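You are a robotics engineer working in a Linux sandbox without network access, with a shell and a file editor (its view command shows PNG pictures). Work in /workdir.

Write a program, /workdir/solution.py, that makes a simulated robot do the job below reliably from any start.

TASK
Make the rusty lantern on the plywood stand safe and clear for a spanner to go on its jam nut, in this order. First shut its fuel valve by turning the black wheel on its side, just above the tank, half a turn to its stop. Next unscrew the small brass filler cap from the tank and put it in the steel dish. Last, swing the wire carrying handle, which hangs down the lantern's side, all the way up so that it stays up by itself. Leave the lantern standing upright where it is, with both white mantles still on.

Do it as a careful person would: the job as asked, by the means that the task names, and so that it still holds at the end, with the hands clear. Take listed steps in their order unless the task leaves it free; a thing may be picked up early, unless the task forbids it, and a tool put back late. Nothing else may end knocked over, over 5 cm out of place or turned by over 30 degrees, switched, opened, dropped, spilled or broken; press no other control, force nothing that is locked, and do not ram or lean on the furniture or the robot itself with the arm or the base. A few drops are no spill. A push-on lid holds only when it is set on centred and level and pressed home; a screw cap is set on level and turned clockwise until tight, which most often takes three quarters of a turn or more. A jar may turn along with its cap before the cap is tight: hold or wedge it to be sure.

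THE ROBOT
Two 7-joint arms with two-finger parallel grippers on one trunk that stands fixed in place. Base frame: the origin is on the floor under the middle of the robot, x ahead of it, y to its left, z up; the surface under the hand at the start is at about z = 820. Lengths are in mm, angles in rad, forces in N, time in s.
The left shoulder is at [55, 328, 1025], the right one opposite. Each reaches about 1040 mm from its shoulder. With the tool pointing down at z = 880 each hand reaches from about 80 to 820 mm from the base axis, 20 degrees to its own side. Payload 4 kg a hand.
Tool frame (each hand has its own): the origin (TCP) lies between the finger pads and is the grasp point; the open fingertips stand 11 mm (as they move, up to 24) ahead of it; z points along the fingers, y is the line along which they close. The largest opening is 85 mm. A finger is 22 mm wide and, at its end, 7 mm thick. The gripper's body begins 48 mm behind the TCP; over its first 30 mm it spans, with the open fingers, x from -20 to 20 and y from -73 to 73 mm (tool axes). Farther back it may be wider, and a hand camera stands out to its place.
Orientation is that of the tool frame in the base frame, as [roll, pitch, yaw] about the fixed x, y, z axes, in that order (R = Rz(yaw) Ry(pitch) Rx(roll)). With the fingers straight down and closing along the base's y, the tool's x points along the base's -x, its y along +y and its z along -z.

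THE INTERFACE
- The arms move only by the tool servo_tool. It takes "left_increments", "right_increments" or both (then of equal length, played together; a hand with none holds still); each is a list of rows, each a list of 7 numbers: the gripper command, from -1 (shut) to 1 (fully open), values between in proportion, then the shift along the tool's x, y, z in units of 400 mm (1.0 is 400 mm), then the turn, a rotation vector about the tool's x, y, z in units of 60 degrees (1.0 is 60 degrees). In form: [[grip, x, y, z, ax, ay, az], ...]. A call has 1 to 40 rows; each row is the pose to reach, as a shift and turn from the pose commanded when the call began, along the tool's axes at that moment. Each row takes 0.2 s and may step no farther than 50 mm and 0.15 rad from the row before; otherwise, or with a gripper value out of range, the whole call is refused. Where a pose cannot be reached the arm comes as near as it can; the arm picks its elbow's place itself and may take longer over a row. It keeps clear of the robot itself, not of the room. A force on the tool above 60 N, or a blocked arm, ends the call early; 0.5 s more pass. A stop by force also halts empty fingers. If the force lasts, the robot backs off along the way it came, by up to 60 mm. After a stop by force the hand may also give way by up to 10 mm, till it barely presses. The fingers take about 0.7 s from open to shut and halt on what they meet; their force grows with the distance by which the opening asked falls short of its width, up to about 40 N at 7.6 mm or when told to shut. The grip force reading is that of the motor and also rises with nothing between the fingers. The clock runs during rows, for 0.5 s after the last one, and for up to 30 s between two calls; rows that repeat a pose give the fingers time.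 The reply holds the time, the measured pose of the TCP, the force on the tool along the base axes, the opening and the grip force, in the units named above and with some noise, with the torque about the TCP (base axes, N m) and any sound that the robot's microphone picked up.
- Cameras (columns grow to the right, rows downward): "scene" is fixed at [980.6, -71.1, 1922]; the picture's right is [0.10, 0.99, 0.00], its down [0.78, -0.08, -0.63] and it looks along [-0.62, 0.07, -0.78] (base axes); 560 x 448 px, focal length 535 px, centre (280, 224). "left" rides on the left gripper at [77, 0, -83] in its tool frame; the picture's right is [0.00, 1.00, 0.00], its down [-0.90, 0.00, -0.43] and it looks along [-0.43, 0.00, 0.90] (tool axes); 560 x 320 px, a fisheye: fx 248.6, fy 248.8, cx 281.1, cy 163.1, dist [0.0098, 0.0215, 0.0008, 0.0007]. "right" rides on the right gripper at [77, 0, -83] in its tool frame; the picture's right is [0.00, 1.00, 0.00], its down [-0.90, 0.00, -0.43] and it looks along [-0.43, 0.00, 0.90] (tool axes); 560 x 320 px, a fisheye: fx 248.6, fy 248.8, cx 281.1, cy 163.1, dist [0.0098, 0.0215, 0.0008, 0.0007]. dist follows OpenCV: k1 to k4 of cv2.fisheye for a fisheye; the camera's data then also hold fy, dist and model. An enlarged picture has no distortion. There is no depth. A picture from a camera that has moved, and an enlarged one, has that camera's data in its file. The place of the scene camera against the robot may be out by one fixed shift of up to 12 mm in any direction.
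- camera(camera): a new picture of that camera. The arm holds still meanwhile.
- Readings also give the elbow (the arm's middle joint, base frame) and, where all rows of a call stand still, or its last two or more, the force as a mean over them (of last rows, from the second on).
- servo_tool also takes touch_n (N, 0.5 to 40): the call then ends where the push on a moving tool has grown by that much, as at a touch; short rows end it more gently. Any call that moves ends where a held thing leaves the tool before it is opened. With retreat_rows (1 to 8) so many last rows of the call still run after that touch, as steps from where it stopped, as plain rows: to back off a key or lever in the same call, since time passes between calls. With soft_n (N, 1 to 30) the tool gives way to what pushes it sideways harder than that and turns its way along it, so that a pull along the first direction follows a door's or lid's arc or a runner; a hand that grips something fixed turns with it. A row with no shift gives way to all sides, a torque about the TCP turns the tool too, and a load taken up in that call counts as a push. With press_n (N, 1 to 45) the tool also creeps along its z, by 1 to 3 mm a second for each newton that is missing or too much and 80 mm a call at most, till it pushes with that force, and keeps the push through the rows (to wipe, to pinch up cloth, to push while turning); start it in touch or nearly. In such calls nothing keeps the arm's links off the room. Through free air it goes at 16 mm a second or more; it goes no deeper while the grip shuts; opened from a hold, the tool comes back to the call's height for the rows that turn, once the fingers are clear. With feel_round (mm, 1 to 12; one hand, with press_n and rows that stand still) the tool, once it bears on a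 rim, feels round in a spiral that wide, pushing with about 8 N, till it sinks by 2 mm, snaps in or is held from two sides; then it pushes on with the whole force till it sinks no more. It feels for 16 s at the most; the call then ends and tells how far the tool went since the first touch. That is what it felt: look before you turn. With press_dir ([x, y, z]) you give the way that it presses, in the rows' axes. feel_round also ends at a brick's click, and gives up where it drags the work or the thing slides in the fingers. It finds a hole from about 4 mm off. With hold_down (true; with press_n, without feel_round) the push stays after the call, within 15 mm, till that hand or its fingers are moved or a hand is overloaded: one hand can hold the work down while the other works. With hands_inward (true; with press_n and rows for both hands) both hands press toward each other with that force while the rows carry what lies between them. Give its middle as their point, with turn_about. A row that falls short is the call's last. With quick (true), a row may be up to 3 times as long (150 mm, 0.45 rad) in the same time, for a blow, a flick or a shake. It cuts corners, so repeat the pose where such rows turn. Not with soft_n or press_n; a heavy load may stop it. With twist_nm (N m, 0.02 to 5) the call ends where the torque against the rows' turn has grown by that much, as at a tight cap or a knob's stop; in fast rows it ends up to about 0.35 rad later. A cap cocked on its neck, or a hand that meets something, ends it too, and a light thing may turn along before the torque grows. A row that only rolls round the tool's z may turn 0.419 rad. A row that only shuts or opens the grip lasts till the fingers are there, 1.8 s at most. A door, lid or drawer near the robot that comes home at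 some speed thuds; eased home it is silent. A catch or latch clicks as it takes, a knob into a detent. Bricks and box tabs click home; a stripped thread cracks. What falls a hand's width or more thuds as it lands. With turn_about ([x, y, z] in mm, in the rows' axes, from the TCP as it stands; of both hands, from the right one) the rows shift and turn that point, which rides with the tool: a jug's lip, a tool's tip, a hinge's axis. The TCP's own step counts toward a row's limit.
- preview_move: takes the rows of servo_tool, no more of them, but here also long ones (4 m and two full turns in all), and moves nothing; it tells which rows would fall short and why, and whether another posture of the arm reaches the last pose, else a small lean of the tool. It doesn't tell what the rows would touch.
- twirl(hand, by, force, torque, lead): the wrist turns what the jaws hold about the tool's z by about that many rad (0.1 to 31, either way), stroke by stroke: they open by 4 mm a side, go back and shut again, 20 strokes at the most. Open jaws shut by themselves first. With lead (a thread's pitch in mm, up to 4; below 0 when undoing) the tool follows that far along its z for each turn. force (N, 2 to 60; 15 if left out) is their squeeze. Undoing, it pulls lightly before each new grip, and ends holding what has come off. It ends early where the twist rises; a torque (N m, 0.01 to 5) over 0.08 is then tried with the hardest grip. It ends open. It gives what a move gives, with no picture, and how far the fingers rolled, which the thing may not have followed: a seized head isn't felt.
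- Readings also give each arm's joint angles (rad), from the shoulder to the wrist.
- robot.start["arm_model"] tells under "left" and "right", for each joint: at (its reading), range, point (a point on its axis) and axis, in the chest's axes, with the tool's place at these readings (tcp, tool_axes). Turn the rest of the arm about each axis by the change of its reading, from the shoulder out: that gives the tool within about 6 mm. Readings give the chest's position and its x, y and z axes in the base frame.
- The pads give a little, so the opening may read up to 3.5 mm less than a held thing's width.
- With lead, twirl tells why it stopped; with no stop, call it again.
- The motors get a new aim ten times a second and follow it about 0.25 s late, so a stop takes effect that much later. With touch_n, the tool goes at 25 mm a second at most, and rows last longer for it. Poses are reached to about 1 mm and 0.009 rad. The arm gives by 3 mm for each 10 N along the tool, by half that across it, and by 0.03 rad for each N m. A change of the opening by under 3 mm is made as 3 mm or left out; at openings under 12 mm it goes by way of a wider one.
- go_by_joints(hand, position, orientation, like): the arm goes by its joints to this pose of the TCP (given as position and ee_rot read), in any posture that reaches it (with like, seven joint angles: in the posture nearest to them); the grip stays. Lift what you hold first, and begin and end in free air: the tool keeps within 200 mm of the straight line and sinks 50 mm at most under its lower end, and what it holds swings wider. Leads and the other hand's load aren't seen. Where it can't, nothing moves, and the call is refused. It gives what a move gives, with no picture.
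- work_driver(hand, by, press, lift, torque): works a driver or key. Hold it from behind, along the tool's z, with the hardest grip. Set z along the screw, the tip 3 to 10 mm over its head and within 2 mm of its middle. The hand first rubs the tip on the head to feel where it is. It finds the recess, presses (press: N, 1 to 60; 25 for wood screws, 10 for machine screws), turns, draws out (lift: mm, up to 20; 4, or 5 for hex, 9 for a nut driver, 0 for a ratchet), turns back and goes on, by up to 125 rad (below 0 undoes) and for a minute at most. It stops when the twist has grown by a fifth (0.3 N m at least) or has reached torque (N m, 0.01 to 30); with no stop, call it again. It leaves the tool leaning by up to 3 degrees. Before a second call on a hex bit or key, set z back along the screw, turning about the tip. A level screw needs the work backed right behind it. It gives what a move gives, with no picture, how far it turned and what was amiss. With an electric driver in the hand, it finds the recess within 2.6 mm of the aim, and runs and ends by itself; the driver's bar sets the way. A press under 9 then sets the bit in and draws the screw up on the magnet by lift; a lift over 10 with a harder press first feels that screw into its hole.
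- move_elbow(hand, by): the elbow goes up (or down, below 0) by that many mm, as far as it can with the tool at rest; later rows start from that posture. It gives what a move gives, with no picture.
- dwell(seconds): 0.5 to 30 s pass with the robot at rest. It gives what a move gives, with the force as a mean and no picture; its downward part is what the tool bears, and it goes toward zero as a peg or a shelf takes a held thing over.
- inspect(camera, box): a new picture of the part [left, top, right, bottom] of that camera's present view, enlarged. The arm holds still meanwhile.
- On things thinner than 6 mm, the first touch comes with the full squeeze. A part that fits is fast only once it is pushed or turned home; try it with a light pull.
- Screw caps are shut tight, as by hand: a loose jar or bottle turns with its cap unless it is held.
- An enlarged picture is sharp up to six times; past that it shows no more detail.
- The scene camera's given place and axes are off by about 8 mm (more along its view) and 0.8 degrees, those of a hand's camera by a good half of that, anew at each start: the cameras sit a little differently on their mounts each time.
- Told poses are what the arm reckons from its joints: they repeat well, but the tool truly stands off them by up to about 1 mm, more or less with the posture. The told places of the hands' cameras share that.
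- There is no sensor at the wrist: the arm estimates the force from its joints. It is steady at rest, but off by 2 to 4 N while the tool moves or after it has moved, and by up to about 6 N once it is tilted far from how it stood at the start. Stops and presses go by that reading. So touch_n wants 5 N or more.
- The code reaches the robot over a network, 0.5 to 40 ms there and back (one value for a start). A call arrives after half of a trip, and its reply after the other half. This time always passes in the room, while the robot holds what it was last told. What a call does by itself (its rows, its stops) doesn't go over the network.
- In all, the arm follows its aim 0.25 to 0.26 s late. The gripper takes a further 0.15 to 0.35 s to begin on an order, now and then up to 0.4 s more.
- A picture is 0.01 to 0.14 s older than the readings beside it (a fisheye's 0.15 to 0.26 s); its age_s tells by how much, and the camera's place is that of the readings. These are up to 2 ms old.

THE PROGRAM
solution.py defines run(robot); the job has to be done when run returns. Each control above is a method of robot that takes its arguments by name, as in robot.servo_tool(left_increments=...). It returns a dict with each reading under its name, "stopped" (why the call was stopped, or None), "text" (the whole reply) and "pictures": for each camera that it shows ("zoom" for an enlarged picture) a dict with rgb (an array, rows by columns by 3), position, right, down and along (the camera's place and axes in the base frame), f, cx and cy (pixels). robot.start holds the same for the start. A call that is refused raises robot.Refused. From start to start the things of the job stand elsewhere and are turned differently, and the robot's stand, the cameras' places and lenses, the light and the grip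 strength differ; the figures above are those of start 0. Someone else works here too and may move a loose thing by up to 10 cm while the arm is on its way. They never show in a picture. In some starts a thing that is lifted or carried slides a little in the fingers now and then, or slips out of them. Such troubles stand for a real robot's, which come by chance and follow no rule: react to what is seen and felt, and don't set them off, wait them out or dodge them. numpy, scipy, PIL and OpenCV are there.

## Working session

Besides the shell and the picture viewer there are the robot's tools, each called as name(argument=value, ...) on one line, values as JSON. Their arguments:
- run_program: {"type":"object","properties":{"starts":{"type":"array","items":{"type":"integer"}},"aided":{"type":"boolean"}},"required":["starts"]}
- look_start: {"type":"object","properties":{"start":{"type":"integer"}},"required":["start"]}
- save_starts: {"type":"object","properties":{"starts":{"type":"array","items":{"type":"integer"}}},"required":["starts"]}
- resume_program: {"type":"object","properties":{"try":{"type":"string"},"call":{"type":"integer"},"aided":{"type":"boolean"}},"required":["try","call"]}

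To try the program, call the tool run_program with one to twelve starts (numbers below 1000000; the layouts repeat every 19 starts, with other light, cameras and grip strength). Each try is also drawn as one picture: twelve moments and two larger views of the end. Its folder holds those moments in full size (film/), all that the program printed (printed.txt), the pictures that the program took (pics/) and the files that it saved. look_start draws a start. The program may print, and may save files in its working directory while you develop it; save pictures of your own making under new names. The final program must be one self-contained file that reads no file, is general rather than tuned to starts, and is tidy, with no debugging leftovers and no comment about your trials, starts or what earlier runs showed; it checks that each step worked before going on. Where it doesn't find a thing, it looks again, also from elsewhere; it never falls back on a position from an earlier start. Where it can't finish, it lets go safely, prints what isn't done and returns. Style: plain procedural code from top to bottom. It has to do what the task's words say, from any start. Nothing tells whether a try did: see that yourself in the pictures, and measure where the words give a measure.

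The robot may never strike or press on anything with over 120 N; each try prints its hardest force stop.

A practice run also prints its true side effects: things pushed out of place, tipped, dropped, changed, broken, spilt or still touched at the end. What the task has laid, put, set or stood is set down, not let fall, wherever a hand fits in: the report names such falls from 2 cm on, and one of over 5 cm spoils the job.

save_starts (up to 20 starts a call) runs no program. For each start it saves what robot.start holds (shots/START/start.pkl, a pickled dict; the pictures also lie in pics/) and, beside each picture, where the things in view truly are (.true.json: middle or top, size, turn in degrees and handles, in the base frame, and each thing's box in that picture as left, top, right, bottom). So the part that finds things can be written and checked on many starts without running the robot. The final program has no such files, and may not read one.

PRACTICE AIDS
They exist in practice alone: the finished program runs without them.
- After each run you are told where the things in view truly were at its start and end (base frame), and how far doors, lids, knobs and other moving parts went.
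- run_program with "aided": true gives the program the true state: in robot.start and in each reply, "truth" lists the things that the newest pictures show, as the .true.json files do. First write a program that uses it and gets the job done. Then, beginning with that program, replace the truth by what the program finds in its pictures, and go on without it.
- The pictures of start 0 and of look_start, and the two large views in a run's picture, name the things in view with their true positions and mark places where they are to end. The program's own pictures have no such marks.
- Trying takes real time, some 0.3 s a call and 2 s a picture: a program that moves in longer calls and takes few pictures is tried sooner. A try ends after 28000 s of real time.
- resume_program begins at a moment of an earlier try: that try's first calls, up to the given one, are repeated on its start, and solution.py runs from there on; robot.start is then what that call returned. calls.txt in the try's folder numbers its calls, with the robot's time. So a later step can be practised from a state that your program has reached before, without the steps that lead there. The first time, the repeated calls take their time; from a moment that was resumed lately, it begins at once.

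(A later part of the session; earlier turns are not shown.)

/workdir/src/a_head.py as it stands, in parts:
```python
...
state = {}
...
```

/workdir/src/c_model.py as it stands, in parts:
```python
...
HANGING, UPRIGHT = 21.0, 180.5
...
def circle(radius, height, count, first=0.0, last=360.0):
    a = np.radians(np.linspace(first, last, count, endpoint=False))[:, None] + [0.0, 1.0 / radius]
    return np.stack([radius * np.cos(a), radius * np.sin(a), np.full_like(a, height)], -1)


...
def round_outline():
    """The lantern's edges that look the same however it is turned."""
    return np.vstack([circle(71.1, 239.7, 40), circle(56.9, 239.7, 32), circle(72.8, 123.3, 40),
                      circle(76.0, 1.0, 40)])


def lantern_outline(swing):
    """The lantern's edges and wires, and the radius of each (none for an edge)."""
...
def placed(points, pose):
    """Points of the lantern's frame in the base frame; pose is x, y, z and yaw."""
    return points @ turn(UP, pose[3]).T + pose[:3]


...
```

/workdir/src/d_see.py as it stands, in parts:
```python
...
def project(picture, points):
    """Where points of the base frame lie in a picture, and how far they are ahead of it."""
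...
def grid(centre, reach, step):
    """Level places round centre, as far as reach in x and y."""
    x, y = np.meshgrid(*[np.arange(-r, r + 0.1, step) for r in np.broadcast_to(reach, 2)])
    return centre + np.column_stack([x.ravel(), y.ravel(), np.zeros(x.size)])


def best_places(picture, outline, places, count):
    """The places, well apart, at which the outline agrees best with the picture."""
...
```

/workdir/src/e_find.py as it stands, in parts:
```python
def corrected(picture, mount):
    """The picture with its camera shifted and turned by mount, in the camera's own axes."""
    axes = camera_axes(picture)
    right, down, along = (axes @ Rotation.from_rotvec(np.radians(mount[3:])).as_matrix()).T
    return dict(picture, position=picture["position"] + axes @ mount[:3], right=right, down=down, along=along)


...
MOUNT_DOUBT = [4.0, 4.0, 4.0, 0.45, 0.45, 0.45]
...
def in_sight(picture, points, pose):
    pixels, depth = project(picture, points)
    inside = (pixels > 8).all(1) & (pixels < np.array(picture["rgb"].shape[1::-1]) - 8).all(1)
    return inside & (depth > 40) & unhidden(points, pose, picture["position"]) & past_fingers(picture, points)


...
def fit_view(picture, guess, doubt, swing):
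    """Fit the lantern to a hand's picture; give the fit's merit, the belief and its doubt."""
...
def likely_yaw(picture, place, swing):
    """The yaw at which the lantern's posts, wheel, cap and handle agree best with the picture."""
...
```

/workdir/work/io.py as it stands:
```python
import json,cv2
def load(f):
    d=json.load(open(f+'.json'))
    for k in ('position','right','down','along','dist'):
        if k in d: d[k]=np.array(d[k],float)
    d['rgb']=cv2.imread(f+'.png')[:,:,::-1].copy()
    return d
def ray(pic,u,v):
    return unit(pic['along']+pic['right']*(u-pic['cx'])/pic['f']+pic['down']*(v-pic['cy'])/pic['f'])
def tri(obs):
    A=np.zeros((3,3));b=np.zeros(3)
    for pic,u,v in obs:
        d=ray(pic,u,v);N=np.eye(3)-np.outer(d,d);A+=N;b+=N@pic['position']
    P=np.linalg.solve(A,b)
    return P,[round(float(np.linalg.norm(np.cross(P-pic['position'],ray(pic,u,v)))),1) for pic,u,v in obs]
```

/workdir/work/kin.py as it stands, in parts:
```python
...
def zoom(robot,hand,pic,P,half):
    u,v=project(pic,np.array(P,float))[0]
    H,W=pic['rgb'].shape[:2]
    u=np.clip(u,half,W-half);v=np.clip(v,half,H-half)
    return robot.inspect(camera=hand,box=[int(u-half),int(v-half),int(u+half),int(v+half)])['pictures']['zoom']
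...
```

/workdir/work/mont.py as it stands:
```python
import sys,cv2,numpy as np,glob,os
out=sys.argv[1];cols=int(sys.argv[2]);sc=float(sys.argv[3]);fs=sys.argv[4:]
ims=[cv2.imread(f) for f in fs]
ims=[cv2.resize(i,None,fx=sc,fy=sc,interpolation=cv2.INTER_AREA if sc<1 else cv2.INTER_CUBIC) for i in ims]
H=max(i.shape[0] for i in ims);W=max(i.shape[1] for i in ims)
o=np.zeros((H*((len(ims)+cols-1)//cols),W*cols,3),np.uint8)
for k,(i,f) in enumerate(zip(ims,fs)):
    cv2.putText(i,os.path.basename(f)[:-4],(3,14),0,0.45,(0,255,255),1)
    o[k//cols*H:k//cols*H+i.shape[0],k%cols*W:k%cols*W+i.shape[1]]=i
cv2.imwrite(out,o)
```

run_program(starts=[0,4], aided=true)

```text
start 0: the program ran to its end; ended at 307 s after 188 calls; force stops 0; side effects: none; picture: runs/017_start0/film.png
truly, at the start (base frame, mm): fuel valve wheel middle [604.0, 74.0, 989.0], turned to 180.0 degrees (shut 0.0, open 180.0); pressure lantern middle [590.0, 150.0, 1052.0], turned -90.0 degrees; parts dish top [300.0, -294.0, 834.0], turned 110.0 degrees; lantern bail middle [620.0, 108.0, 1003.0], turned to -0.0 degrees (shut 0.0, open 160.0); lantern mantle middle [601.0, 174.0, 1089.0], turned -90.0 degrees; filler cap middle [513.0, 147.0, 968.0], turned -90.0 degrees; looped generator tube middle [580.0, 146.0, 1069.0], turned -90.0 degrees; steel parts dish middle [300.0, -294.0, 841.0], turned 110.0 degrees; lantern mantle middle [601.0, 131.0, 1088.0], turned -90.0 degrees; generator jam nut middle [592.0, 144.0, 1023.0], turned to 0.0 degrees (shut 0.0, open 1440.0); pump plunger middle [480.0, -250.0, 830.0], slid to 0.0 (shut 0.0, open 90.0); lighter trigger middle [524.0, -259.0, 829.0], slid to -0.0 (shut 0.0, open 9.0); brass hand pump middle [480.0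, -180.0, 830.0], turned 90.0 degrees; long gas lighter middle [536.0, -283.0, 829.0], turned -90.0 degrees; hard foam pad middle [630.0, 372.0, 840.0], turned -90.0 degrees; wire brush middle [400.0, -570.0, 840.0], turned -82.0 degrees
truly, at the end (base frame, mm): fuel valve wheel middle [599.0, 81.0, 989.0], turned to 0.2 degrees (shut 0.0, open 180.0); pressure lantern middle [585.0, 157.0, 1052.0], turned -90.0 degrees; parts dish top [300.0, -294.0, 834.0], turned 110.0 degrees; lantern bail middle [592.0, 159.0, 1251.0], turned to 160.2 degrees (shut 0.0, open 160.0); right mantle holder middle [596.0, 136.0, 1112.0], turned to 0.0 degrees (shut 0.0, open 8.0); left mantle holder middle [596.0, 179.0, 1112.0], turned to 0.0 degrees (shut 0.0, open 8.0); lantern mantle middle [596.0, 138.0, 1088.0], turned -90.0 degrees; looped generator tube middle [575.0, 153.0, 1069.0], turned -90.0 degrees; lantern mantle middle [596.0, 181.0, 1089.0], turned -90.0 degrees; generator jam nut middle [587.0, 151.0, 1023.0], turned to 0.0 degrees (shut 0.0, open 1440.0); three-eighths spanner middle [542.0, 620.0, 823.0], turned -6.0 degrees
truly, parts that move: fuel valve wheel turns from 0 (shut) to 180 (open) degrees: 180 at the start, 0.2 to 180 on the way, 0.2 at the end; lantern bail turns from 0 (shut) to 160 (open) degrees: -0 at the start, -0 to 160.2 on the way, 160.2 at the end; generator jam nut turns from 0 (shut) to 1440 (open) degrees: 0 at the start, 0 to 0 on the way, 0 at the end; pump plunger slides from 0 (shut) to 90 (open) mm: 0 at the start, 0 to 0 on the way, 0 at the end; lighter trigger slides from 0 (shut) to 9 (open) mm: -0 at the start, -0 to -0 on the way, -0 at the end; right mantle holder turns from 0 (shut) to 8 (open) degrees: -0 at the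 start, -0 to -0 on the way, 0 at the end; left mantle holder turns from 0 (shut) to 8 (open) degrees: 0 at the start, 0 to 0 on the way, 0 at the end; cable tie tail turns from 0 (shut) to -80 (open) degrees: -0 at the start, -0 to -0 on the way, -0 at the end
0, 971.0], 125.0, 0) | wheel ([598.0, 81.0, 989.0], 0.2, None) | bail ([614.0, 115.0, 1003.0], -0.0, None) | lantern ([584.0, 157.0, 1052.0], -91.0, 0)
   off? [409 150] [305.1 258.2] [305.  330.6] 0.4220786
   eases [-inf, -inf, -inf, -inf, 0.15, 0.15, 0.15, 0.15, 0.15, 0.15, 0.15]
over dish  t 240.7 stop None F [-1.2, -0.6, 1.0] T [0.15, -0.18, -0.1] op 22.1 gf 39.7 q [-1.09, 0.72, -2.0, 2.08, -2.49, -1.44, 0.19]
   dish [ 300. -295.  820.] [(array([ 300., -295.,  820.]), np.float64(0.31), np.float64(0.27)), (array([ 315., -315.,  820.]), np.float64(0.21), np.float64(0.17)), (array([ 280., -315.,  820.]), np.float64(0.19), np.float64(0.16))]
stopped in row 6 (right hand): the force on the tool changed by as much as was asked; the commanded pose now lies on the row's line, as far along as the tool got [-0.6  0.2 41. ]
down  t 245.6 stop stopped in row 6 (right hand): the force on the tool changed by as much as was asked; the commanded pose now lies on the row's line, as far along as the tool got F [-0.2, 0.6, 1.7] T [-0.1, -0.05, 0.01] op 22.1 gf 39.9 q [-0.87, 0.8, -1.58, 2.38, -2.17, -1.05, -0.04]
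      cap ([300.0, -293.0, 848.0], 158.0, 47) | wheel ([598.0, 81.0, 989.0], 0.2, None) | bail ([614.0, 115.0, 1003.0], -0.0, None) | lantern ([584.0, 157.0, 1052.0], -91.0, 0)
      cap ([296.0, -306.0, 843.0], 152.0, 0) | wheel ([598.0, 81.0, 989.0], 0.2, None) | bail ([614.0, 115.0, 1003.0], -0.0, None) | lantern ([584.0, 157.0, 1052.0], -91.0, 0)
   see True 0.42 [594.6 155.7 884.9  -1.2] mount [-2.2 -6.4  4.5] [-0.41, -0.16, -0.36] sd [0.8 0.8 0.3 0.2]
   see False 0.31 [594.6 155.7 884.9  -1.2] mount [-2.2 -6.4  4.5] [-0.41, -0.16, -0.36] sd [0.8 0.8 0.3 0.2]
   see True 0.34 [594.9 156.6 885.   -1.1] mount [-2.1 -6.3  4.7] [-0.4, -0.16, -0.35] sd [0.6 0.5 0.3 0.2]
swing 181.0 [0.25, 0.28, 0.33, 0.26, 0.25, 0.28, 0.34, 0.29, 0.24, 0.29, 0.24, 0.27, 0.43, 0.39, 0.55, 0.53, 0.69, 0.71, 0.8, 0.76, 0.76, 0.63, 0.51, 0.57, 0.43, 0.33, 0.42, 0.38, 0.43, 0.43, 0.42, 0.41, 0.43, 0.36]
      wheel ([599.0, 81.0, 989.0], 0.2, None) | bail ([592.0, 159.0, 1251.0], 160.2, None) | lantern ([585.0, 157.0, 1052.0], -90.0, 0)
swing 181.0 [0.09, 0.14, 0.24, 0.22, 0.15, 0.1, 0.04, 0.06, 0.14, 0.14, 0.14, 0.24, 0.2, 0.47, 0.65, 0.55, 0.65, 0.73, 0.78, 0.78, 0.67, 0.69, 0.67, 0.63, 0.37, 0.37, 0.39, 0.4, 0.43, 0.39, 0.47, 0.52, 0.48, 0.48]
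      wheel ([599.0, 81.0, 989.0], 0.2, None) | bail ([592.0, 159.0, 1251.0], 160.2, None) | lantern ([585.0, 157.0, 1052.0], -90.0, 0)

start 4: the program ran to its end; ended at 295 s after 181 calls; force stops 0; side effects: none; picture: runs/017_start4/film.png
truly, at the start (base frame, mm): fuel valve wheel middle [604.0, 74.0, 989.0], turned to 180.0 degrees (shut 0.0, open 180.0); pressure lantern middle [590.0, 150.0, 1052.0], turned -90.0 degrees; parts dish top [374.0, -312.0, 834.0], turned -5.0 degrees; lantern bail middle [620.0, 108.0, 1003.0], turned to -0.0 degrees (shut 0.0, open 160.0); lantern mantle middle [601.0, 174.0, 1089.0], turned -90.0 degrees; filler cap middle [513.0, 147.0, 968.0], turned -90.0 degrees; looped generator tube middle [580.0, 146.0, 1069.0], turned -90.0 degrees; steel parts dish middle [374.0, -312.0, 841.0], turned -5.0 degrees; lantern mantle middle [601.0, 131.0, 1088.0], turned -90.0 degrees; generator jam nut middle [592.0, 144.0, 1023.0], turned to 0.0 degrees (shut 0.0, open 1440.0); pump plunger middle [480.0, -250.0, 830.0], slid to 0.0 (shut 0.0, open 90.0); lighter trigger middle [524.0, -259.0, 829.0], slid to -0.0 (shut 0.0, open 9.0); brass hand pump middle [480.0, -180.0, 830.0], turned 90.0 degrees; long gas lighter middle [536.0, -283.0, 829.0], turned -90.0 degrees; hard foam pad middle [630.0, 372.0, 840.0], turned -90.0 degrees; wire brush middle [400.0, -570.0, 840.0], turned -82.0 degrees
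truly, at the end (base frame, mm): fuel valve wheel middle [605.0, 76.0, 989.0], turned to 0.0 degrees (shut 0.0, open 180.0); pressure lantern middle [591.0, 153.0, 1052.0], turned -90.0 degrees; parts dish top [374.0, -312.0, 834.0], turned -5.0 degrees; lantern bail middle [596.0, 158.0, 1251.0], turned to 161.9 degrees (shut 0.0, open 160.0); right mantle holder middle [602.0, 132.0, 1112.0], turned to 0.0 degrees (shut 0.0, open 8.0); left mantle holder middle [602.0, 175.0, 1112.0], turned to 0.0 degrees (shut 0.0, open 8.0); lantern mantle middle [602.0, 133.0, 1088.0], turned -90.0 degrees; looped generator tube middle [581.0, 149.0, 1069.0], turned -90.0 degrees; lantern mantle middle [602.0, 177.0, 1089.0], turned -90.0 degrees; three-eighths spanner middle [542.0, 620.0, 823.0], turned -6.0 degrees
truly, parts that move: fuel valve wheel turns from 0 (shut) to 180 (open) degrees: 180 at the start, -0 to 180 on the way, 0 at the end; lantern bail turns from 0 (shut) to 160 (open) degrees: -0 at the start, -0 to 161.9 on the way, 161.9 at the end; generator jam nut turns from 0 (shut) to 1440 (open) degrees: 0 at the start, 0 to 0 on the way, 0 at the end; pump plunger slides from 0 (shut) to 90 (open) mm: 0 at the start, 0 to 0 on the way, 0 at the end; lighter trigger slides from 0 (shut) to 9 (open) mm: -0 at the start, -0 to -0 on the way, -0 at the end; right mantle holder turns from 0 (shut) to 8 (open) degrees: -0 at the start, -0 to -0 on the way, 0 at the end; cable tie tail turns from 0 (shut) to -80 (open) degrees: -0 at the start, -0 to -0 on the way, -0 at the end; glue gun trigger turns from 0 (shut) to 16 (open) degrees: -0 at the start, -0 to -0 on the way, -0 at the end
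, 2.7, 2.2] T [-0.27, -0.03, -0.38] op 22.4 gf 39.8 q [0.4, 0.58, -0.7, 1.77, -1.66, -0.46, -1.4]
      cap ([513.0, 151.0, 971.0], 128.0, 1) | wheel ([603.0, 76.0, 989.0], 0.0, None) | bail ([620.0, 111.0, 1003.0], -0.0, None) | lantern ([590.0, 153.0, 1052.0], -91.0, 0)
   off? [283 252] [280.  255.9] [279.5 329.8] 0.7512669
   eases [-inf, -inf, -inf, 0.0, 0.16, 0.27, 0.31, 0.31, 0.31, 0.31, 0.31]
over dish  t 234.4 stop None F [0.1, 0.8, -1.2] T [-0.12, -0.06, -0.02] op 22.4 gf 40.0 q [-1.01, 0.79, -1.86, 1.94, -2.39, -1.49, 0.55]
   dish [ 375. -310.  820.] [(array([ 375., -310.,  820.]), np.float64(0.32), np.float64(0.32)), (array([ 390., -330.,  820.]), np.float64(0.22), np.float64(0.21)), (array([ 355., -330.,  820.]), np.float64(0.18), np.float64(0.17))]
stopped in row 6 (right hand): the force on the tool changed by as much as was asked; the commanded pose now lies on the row's line, as far along as the tool got [-0.8 -0.3 41.7]
down  t 239.2 stop stopped in row 6 (right hand): the force on the tool changed by as much as was asked; the commanded pose now lies on the row's line, as far along as the tool got F [-1.0, 0.2, 1.0] T [-0.05, -0.15, 0.07] op 22.4 gf 40.1 q [-0.84, 0.93, -1.52, 2.17, -2.11, -1.19, 0.36]
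      cap ([374.0, -309.0, 848.0], 177.0, 45) | wheel ([603.0, 76.0, 989.0], 0.0, None) | bail ([620.0, 111.0, 1003.0], -0.0, None) | lantern ([590.0, 153.0, 1052.0], -91.0, 0)
      cap ([375.0, -320.0, 843.0], 178.0, 0) | wheel ([603.0, 76.0, 989.0], 0.0, None) | bail ([620.0, 111.0, 1003.0], -0.0, None) | lantern ([590.0, 153.0, 1052.0], -91.0, 0)
   see True 0.46 [599.7 153.1 885.5  -1.2] mount [ 0.6 -4.5  6.9] [0.36, -0.15, 0.2] sd [0.8 0.8 0.3 0.2]
   see True 0.39 [599.8 153.5 885.5  -1.1] mount [ 0.7 -4.5  6.9] [0.37, -0.15, 0.2] sd [0.5 0.5 0.2 0.2]
swing 182.0 [0.4, 0.4, 0.35, 0.4, 0.37, 0.39, 0.38, 0.29, 0.27, 0.29, 0.3, 0.3, 0.29, 0.29, 0.39, 0.49, 0.43, 0.57, 0.76, 0.8, 0.88, 0.84, 0.8, 0.78, 0.57, 0.59, 0.43, 0.35, 0.41, 0.42, 0.49, 0.35, 0.38, 0.45]
      wheel ([605.0, 76.0, 989.0], 0.0, None) | bail ([596.0, 158.0, 1251.0], 161.9, None) | lantern ([591.0, 153.0, 1052.0], -90.0, 0)
swing 181.5 [0.28, 0.25, 0.31, 0.33, 0.3, 0.25, 0.27, 0.26, 0.26, 0.24, 0.24, 0.31, 0.27, 0.29, 0.45, 0.51, 0.53, 0.57, 0.65, 0.8, 0.8, 0.61, 0.69, 0.69, 0.67, 0.57, 0.45, 0.39, 0.43, 0.35, 0.4, 0.34, 0.2, 0.34]
      wheel ([605.0, 76.0, 989.0], 0.0, None) | bail ([596.0, 158.0, 1251.0], 161.9, None) | lantern ([591.0, 153.0, 1052.0], -90.0, 0)
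```

```bash
cd /workdir; for s in 0 4; do cut -c1-150 runs/017_start$s/printed.txt | sed -n 2,30p; done; python3 work/mont.py work/m.png 6 0.5 runs/017_start0/pics/*zoom.png
```

```text
   see True 0.4 [604.1 144.3 889.4   1.7] mount [-0.5 -0.1  0.5] [-0.38, -0.08, -0.54] sd [4.9 4.2 3.8 0.5]
   see False 0.27 [604.1 144.3 889.4   1.7] mount [-0.5 -0.1  0.5] [-0.38, -0.08, -0.54] sd [4.9 4.2 3.8 0.5]
   see False 0.28 [604.1 144.3 889.4   1.7] mount [-0.5 -0.1  0.5] [-0.38, -0.08, -0.54] sd [4.9 4.2 3.8 0.5]
   see True 0.49 [599.6 145.7 887.7   1.2] mount [-1.2 -7.5 -0.9] [-0.69, -0.22, -0.31] sd [1.7 3.6 1.  0.2]
   see True 0.57 [599.5 145.7 885.8   1.4] mount [-2.5 -6.2  0.2] [-0.64, -0.2, -0.39] sd [0.5 1.7 0.5 0.2]
   see True 0.54 [599.1 146.5 885.2   1.5] mount [-2.  -5.9  1. ] [-0.62, -0.23, -0.42] sd [0.3 1.2 0.3 0.1]
wheel grip  t 57.8 stop stopped in row 2 (right hand): the held thing left the tool; the commanded pose is now the measured one F [3.5, 1.0, 0.9] T [-
      cap ([513.0, 152.0, 968.0], -89.0, 0) | wheel ([605.0, 79.0, 989.0], 179.7, None) | bail ([620.0, 114.0, 1003.0], -0.0, None) | lantern ([590.0,
   see True 0.57 [597.6 152.4 885.1  -0.3] mount [-1.9 -6.   1.3] [-0.63, -0.23, -0.41] sd [0.7 1.2 0.3 0.2]
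wheel grip  t 69.0 stop None F [4.2, -0.3, 0.7] T [-0.11, 0.03, 0.86] op 26.0 gf 40.0 q [-0.32, 1.28, -0.93, 1.41, 2.19, -0.89, 0.8]
      cap ([513.0, 152.0, 968.0], -89.0, 0) | wheel ([605.0, 79.0, 989.0], 179.7, None) | bail ([620.0, 114.0, 1003.0], -0.0, None) | lantern ([590.0,
wheel 180.0  t 80.6 stop stopped in row 20 (right hand): the torque grew by the amount asked; the commanded pose is now the measured one F [3.9, -0.2,
      cap ([509.0, 155.0, 968.0], -92.0, 0) | wheel ([598.0, 80.0, 989.0], 0.2, None) | bail ([615.0, 114.0, 1003.0], -0.0, None) | lantern ([586.0, 1
   see True 0.57 [593.8 153.4 885.2  -1.6] mount [-1.9 -6.5  3.1] [-0.49, -0.18, -0.38] sd [0.8 1.  0.3 0.2]
   see True 0.51 [593.5 154.9 885.1  -1.5] mount [-2.1 -6.6  3.8] [-0.48, -0.15, -0.37] sd [0.6 0.6 0.3 0.2]
   see True 0.42 [593.7 155.8 884.9  -1.5] mount [-2.2 -6.6  4.4] [-0.44, -0.15, -0.36] sd [0.5 0.5 0.3 0.1]
stroke 0  t 126.7 stop None F [2.3, -1.0, 5.9] T [-0.32, 0.43, 0.05] op 22.1 gf 39.6 q [0.39, 0.6, -0.75, 1.78, -1.61, -0.52, -1.47]
      cap ([508.0, 155.0, 969.0], -28.0, 0) | wheel ([598.0, 80.0, 989.0], 0.2, None) | bail ([614.0, 114.0, 1003.0], -0.0, None) | lantern ([585.0, 1
   see True 0.43 [593.2 156.7 884.9  -0.8] mount [-2.2 -6.5  4.4] [-0.43, -0.15, -0.36] sd [0.7 0.6 0.3 0.2]
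stroke 1  t 146.6 stop None F [2.1, -1.4, 2.0] T [-0.19, 0.17, 0.24] op 22.1 gf 39.8 q [0.39, 0.6, -0.74, 1.78, -1.61, -0.5, -1.46]
stroke 2  t 158.0 stop None F [1.6, 0.0, 1.5] T [-0.36, 0.15, 0.11] op 22.1 gf 39.9 q [0.39, 0.6, -0.74, 1.78, -1.62, -0.49, -1.44]
stroke 3  t 169.4 stop None F [3.3, -0.1, 0.1] T [-0.16, 0.26, 0.19] op 22.1 gf 39.3 q [0.39, 0.6, -0.75, 1.78, -1.61, -0.5, -1.45]
stroke 4  t 180.4 stop None F [1.3, 0.9, 5.7] T [-0.41, 0.25, -0.01] op 22.1 gf 40.1 q [0.4, 0.59, -0.72, 1.78, -1.61, -0.49, -1.46]
      cap ([507.0, 155.0, 970.0], -132.0, 0) | wheel ([597.0, 80.0, 989.0], 0.2, None) | bail ([613.0, 115.0, 1003.0], -0.0, None) | lantern ([584.0, 
stroke 5  t 192.4 stop None F [0.8, 1.9, 1.3] T [-0.56, 0.08, -0.17] op 22.1 gf 39.4 q [0.39, 0.59, -0.74, 1.78, -1.62, -0.49, -1.44]
stroke 6  t 204.4 stop None F [0.9, 1.7, 0.0] T [-0.34, 0.16, -0.03] op 22.1 gf 39.8 q [0.39, 0.59, -0.73, 1.78, -1.64, -0.48, -1.42]
stroke 7  t 217.8 stop None F [0.2, 2.5, 0.0] T [-0.52, 0.06, -0.17] op 22.1 gf 39.7 q [0.39, 0.59, -0.73, 1.78, -1.63, -0.49, -1.44]
      cap ([508.0, 155.0, 971.0], 61.0, 0) | wheel ([597.0, 81.0, 989.0], 0.2, None) | bail ([614.0, 115.0, 1003.0], -0.0, None) | lantern ([584.0, 15
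stroke 8  t 229.6 stop None F [1.3, 2.6, 2.9] T [-0.35, 0.06, -0.15] op 22.1 gf 39.3 q [0.41, 0.59, -0.72, 1.78, -1.63, -0.48, -1.44]
   see False 0.13 [587. 153. 885.   0.] mount [0. 0. 0.] [0.0, 0.0, 0.0] sd [30. 30. 10. 10.]
   see True 0.52 [600.4 142.8 889.6  -0.4] mount [-0.4 -0.2  0.6] [0.26, -0.18, 0.29] sd [5.1 4.2 3.8 0.5]
   see True 0.57 [596.2 144.6 887.5  -0.1] mount [-2.1 -3.1  0.7] [0.46, -0.14, 0.19] sd [1.7 3.6 1.1 0.2]
   see True 0.6 [598.8 149.9 886.   -0.2] mount [ 0.3 -4.   6. ] [0.42, -0.11, 0.2] sd [0.4 1.6 0.5 0.1]
   see True 0.58 [599.1 150.9 885.7  -0.2] mount [ 0.7 -4.5  6.8] [0.41, -0.12, 0.21] sd [0.3 1.2 0.3 0.1]
wheel grip  t 54.0 stop None F [0.8, 1.3, -1.7] T [0.07, -0.37, -0.09] op 26.0 gf 39.5 q [-0.32, 1.28, -0.92, 1.4, 2.18, -0.91, 0.81]
      cap ([513.0, 147.0, 968.0], -90.0, 0) | wheel ([604.0, 74.0, 989.0], 180.0, None) | bail ([620.0, 108.0, 1003.0], -0.0, None) | lantern ([590.0,
wheel 194.0  t 66.9 stop None F [-1.4, -0.4, -1.1] T [-0.11, -0.62, -0.18] op 26.0 gf 39.6 q [-0.14, 1.12, -0.5, 1.4, 1.82, -1.2, -2.44]
      cap ([511.0, 147.0, 969.0], -90.0, 0) | wheel ([602.0, 74.0, 990.0], -0.0, None) | bail ([618.0, 108.0, 1003.0], -0.0, None) | lantern ([588.0, 
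   see True 0.57 [597.7 151.7 885.6  -0.1] mount [ 0.8 -4.6  7. ] [0.41, -0.12, 0.2] sd [0.6 1.3 0.3 0.2]
wheel grip  t 83.2 stop None F [0.6, 3.6, -1.4] T [-0.01, -0.31, -0.17] op 26.0 gf 40.1 q [-0.34, 1.32, -0.99, 1.39, 2.27, -0.87, 0.76]
      cap ([511.0, 148.0, 968.0], -90.0, 0) | wheel ([602.0, 74.0, 989.0], 0.0, None) | bail ([618.0, 108.0, 1003.0], -0.0, None) | lantern ([588.0, 1
wheel 194.6  t 85.1 stop stopped in row 3 (right hand): the torque grew by the amount asked; the commanded pose is now the measured one F [-2.2, 2.2, 
      cap ([512.0, 149.0, 969.0], -90.0, 0) | wheel ([603.0, 75.0, 990.0], -0.0, None) | bail ([619.0, 109.0, 1003.0], -0.0, None) | lantern ([589.0, 
   see True 0.61 [598.3 150.9 885.7  -0.2] mount [ 0.8 -4.7  7.2] [0.41, -0.11, 0.21] sd [0.8 1.  0.3 0.2]
   see True 0.49 [598.8 151.6 885.6  -0.2] mount [ 0.7 -4.6  6.9] [0.38, -0.14, 0.21] sd [0.6 0.6 0.3 0.2]
   see True 0.46 [598.9 151.7 885.5  -0.2] mount [ 0.7 -4.5  6.9] [0.37, -0.14, 0.22] sd [0.5 0.5 0.3 0.1]
stroke 0  t 129.0 stop None F [2.7, 2.2, 3.2] T [-0.12, -0.01, -0.16] op 22.4 gf 39.3 q [0.35, 0.6, -0.76, 1.79, -1.62, -0.47, -1.41]
      cap ([513.0, 149.0, 969.0], -26.0, 0) | wheel ([603.0, 75.0, 989.0], 0.0, None) | bail ([619.0, 110.0, 1003.0], -0.0, None) | lantern ([590.0, 1
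   see True 0.45 [599.5 152.6 885.5  -0.4] mount [ 0.7 -4.4  6.8] [0.37, -0.15, 0.21] sd [0.7 0.6 0.3 0.2]
stroke 1  t 149.1 stop None F [1.7, 2.6, 1.4] T [-0.23, -0.17, -0.34] op 22.0 gf 39.1 q [0.36, 0.6, -0.75, 1.78, -1.62, -0.47, -1.42]
stroke 2  t 160.5 stop None F [1.7, 3.1, 0.9] T [-0.32, 0.03, -0.29] op 22.0 gf 39.5 q [0.37, 0.6, -0.74, 1.77, -1.65, -0.47, -1.39]
stroke 3  t 170.9 stop None F [-1.0, 1.5, -0.1] T [-0.08, -0.08, -0.48] op 22.0 gf 39.7 q [0.37, 0.59, -0.74, 1.78, -1.63, -0.47, -1.41]
stroke 4  t 182.0 stop None F [2.6, 2.9, 2.8] T [-0.27, 0.11, -0.32] op 22.0 gf 40.2 q [0.37, 0.6, -0.75, 1.78, -1.64, -0.48, -1.41]
      cap ([512.0, 150.0, 970.0], -129.0, 0) | wheel ([602.0, 76.0, 989.0], 0.0, None) | bail ([619.0, 110.0, 1003.0], -0.0, None) | lantern ([589.0, 
stroke 5  t 192.1 stop None F [1.2, 2.7, -1.4] T [-0.2, 0.0, -0.3] op 22.0 gf 39.9 q [0.38, 0.59, -0.72, 1.78, -1.63, -0.46, -1.42]
stroke 6  t 202.5 stop None F [3.0, 2.3, 1.7] T [-0.23, -0.03, -0.41] op 22.0 gf 39.7 q [0.39, 0.59, -0.71, 1.78, -1.63, -0.45, -1.42]
stroke 7  t 213.5 stop None F [1.3, -0.2, -1.8] T [0.27, -0.17, -0.12] op 22.0 gf 39.5 q [0.38, 0.59, -0.72, 1.78, -1.64, -0.46, -1.4]
      cap ([513.0, 150.0, 971.0], 64.0, 0) | wheel ([603.0, 76.0, 989.0], 0.0, None) | bail ([620.0, 110.0, 1003.0], -0.0, None) | lantern ([590.0, 15
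```

View /workdir/work/m.png

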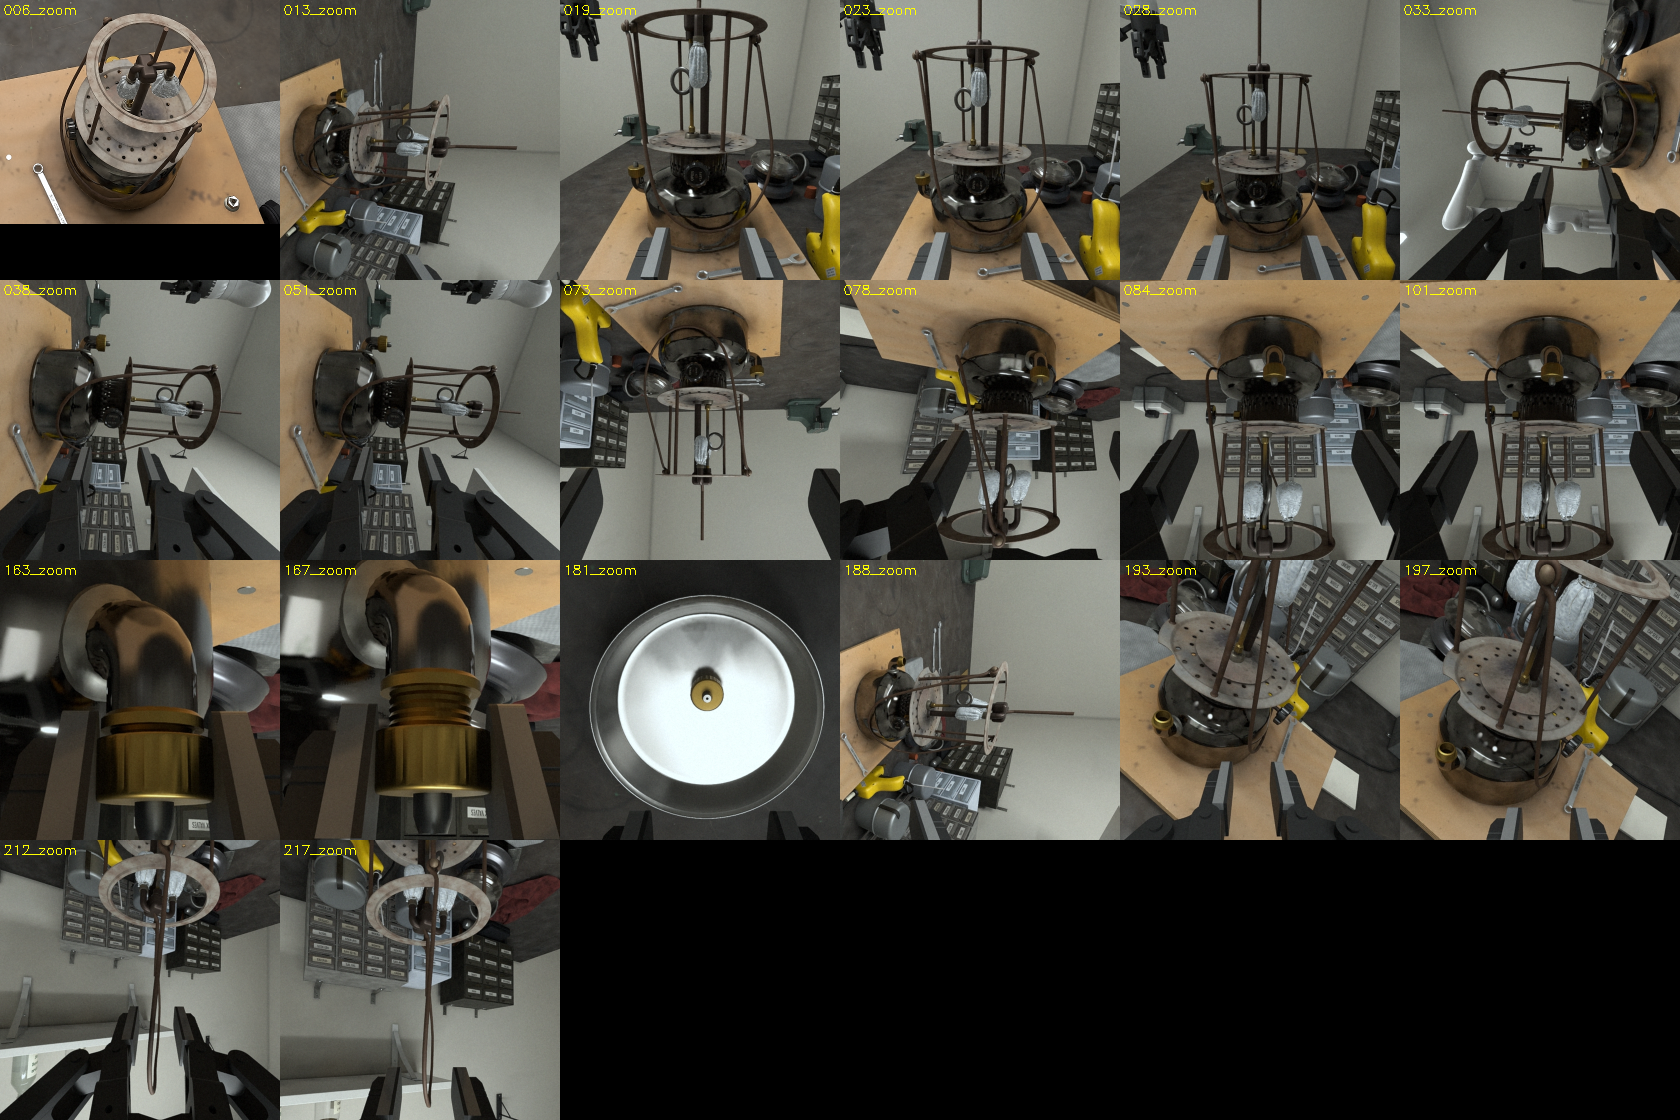

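```bash
cd /workdir; cat > work/t10.py <<'EOF'
for f in ('a_head','b_arm','c_model','d_see','e_find','f_task'): exec(open(f'src/{f}.py').read())
exec(open('work/io.py').read())
import glob
np.set_printoptions(precision=2,suppress=True,linewidth=200)
def ov(p,x,name):
    v=corrected(p,x[4:]);P=placed(lantern_outline(HANGING)[0][:,0],x[:4]);im=p['rgb'][:,:,::-1].copy()
    for u,w in project(v,P[in_sight(v,P,x[:4])])[0]: cv2.circle(im,(int(u*4-2),int(w*4-2)),6,(0,255,0),-1,cv2.LINE_AA,2)
    cv2.imwrite(f'work/ov{name}.png',im)
state['reply']={'right_opening':85}
D0=np.diag(np.square([30,30,10,10]+MOUNT_DOUBT))
for s,B0,B1 in ((0,[608,150,885,0],[600,150,885,0,-2.2,-6.5,4.4,-.43,-.15,-.36]),(4,[587,153,885,0],[600,150,885,0,.7,-4.5,6.9,.37,-.15,.2])):
    f=sorted(glob.glob(f'runs/017_start{s}/pics/*zoom.png'))[1];p=load(f[:-4]);print(p['f'],p['cx'],p['cy'],p['along'],p['position'])
    B0=np.r_[B0,np.zeros(6)].astype(float)
    m,x,_=fit_view(p,B0,D0,HANGING);print(state['dbg'],x);ov(p,x,f'{s}a')
    for place,sc in best_places(p,round_outline(),grid(B0[:3],130,4),3):
        y=likely_yaw(p,place,HANGING);m,x,_=fit_view(p,np.r_[place,y,np.zeros(6)],D0,HANGING);print('  ',place,round(sc,2),y,state['dbg'],x)
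    m,x,_=fit_view(p,np.array(B1,float),D0,HANGING);print(state['dbg'],x);ov(p,x,f'{s}b');ov(p,B0,f'{s}0')
EOF
python3 work/t10.py; python3 work/mont.py work/m.png 3 1 work/ov00.png work/ov0a.png work/ov0b.png work/ov40.png work/ov4a.png work/ov4b.png
```

```text
425.4 65.9 417.7 [ 0.53  0.62 -0.58] [ 470.5 -225.4 1190.5]
(0.4, 261) [604.1  144.32 889.37   1.75  -0.48  -0.14   0.51  -0.38  -0.08  -0.54]
   [626. 188. 885.] 0.18 82.0 (0.22, 245) [623.63 181.55 883.58  80.61   0.25   0.02  -0.04   0.04  -0.3   -0.06]
   [646. 204. 885.] 0.13 -74.0 (0.17, 242) [645.42 201.76 884.71 -74.23   0.06  -0.     0.     0.01  -0.05  -0.01]
   [610. 208. 885.] 0.11 98.0 (0.2, 235) [612.51 212.93 882.93  99.28   0.2    0.08  -0.27  -0.1    0.04  -0.12]
(0.47, 262) [598.56 149.89 885.62  -0.7   -2.27  -6.5    4.47  -0.13  -0.13   0.06]
423.9 67.8 416.2 [ 0.52  0.63 -0.58] [ 457.6 -223.7 1190.7]
(0.13, 262) [592.8  153.09 886.45  -1.73  -0.2   -0.13   0.08  -0.41   0.12  -0.54]
   [621. 179. 885.] 0.19 -20.0 (0.2, 262) [622.5  179.86 882.47 -19.62   0.31   0.07  -0.26  -0.26  -0.26  -0.44]
   [641. 195. 885.] 0.14 -50.0 (0.17, 262) [640.37 198.27 881.98 -51.35   0.35   0.14  -0.31   0.39  -0.32   0.42]
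   [605. 151. 885.] 0.13 0.0 (0.5, 261) [600.52 142.96 890.01  -0.46  -0.53  -0.17   0.6    0.25  -0.09   0.3 ]
(0.5, 261) [599.23 149.86 885.96  -0.28   0.58  -4.52   7.     0.39  -0.13   0.23]
```

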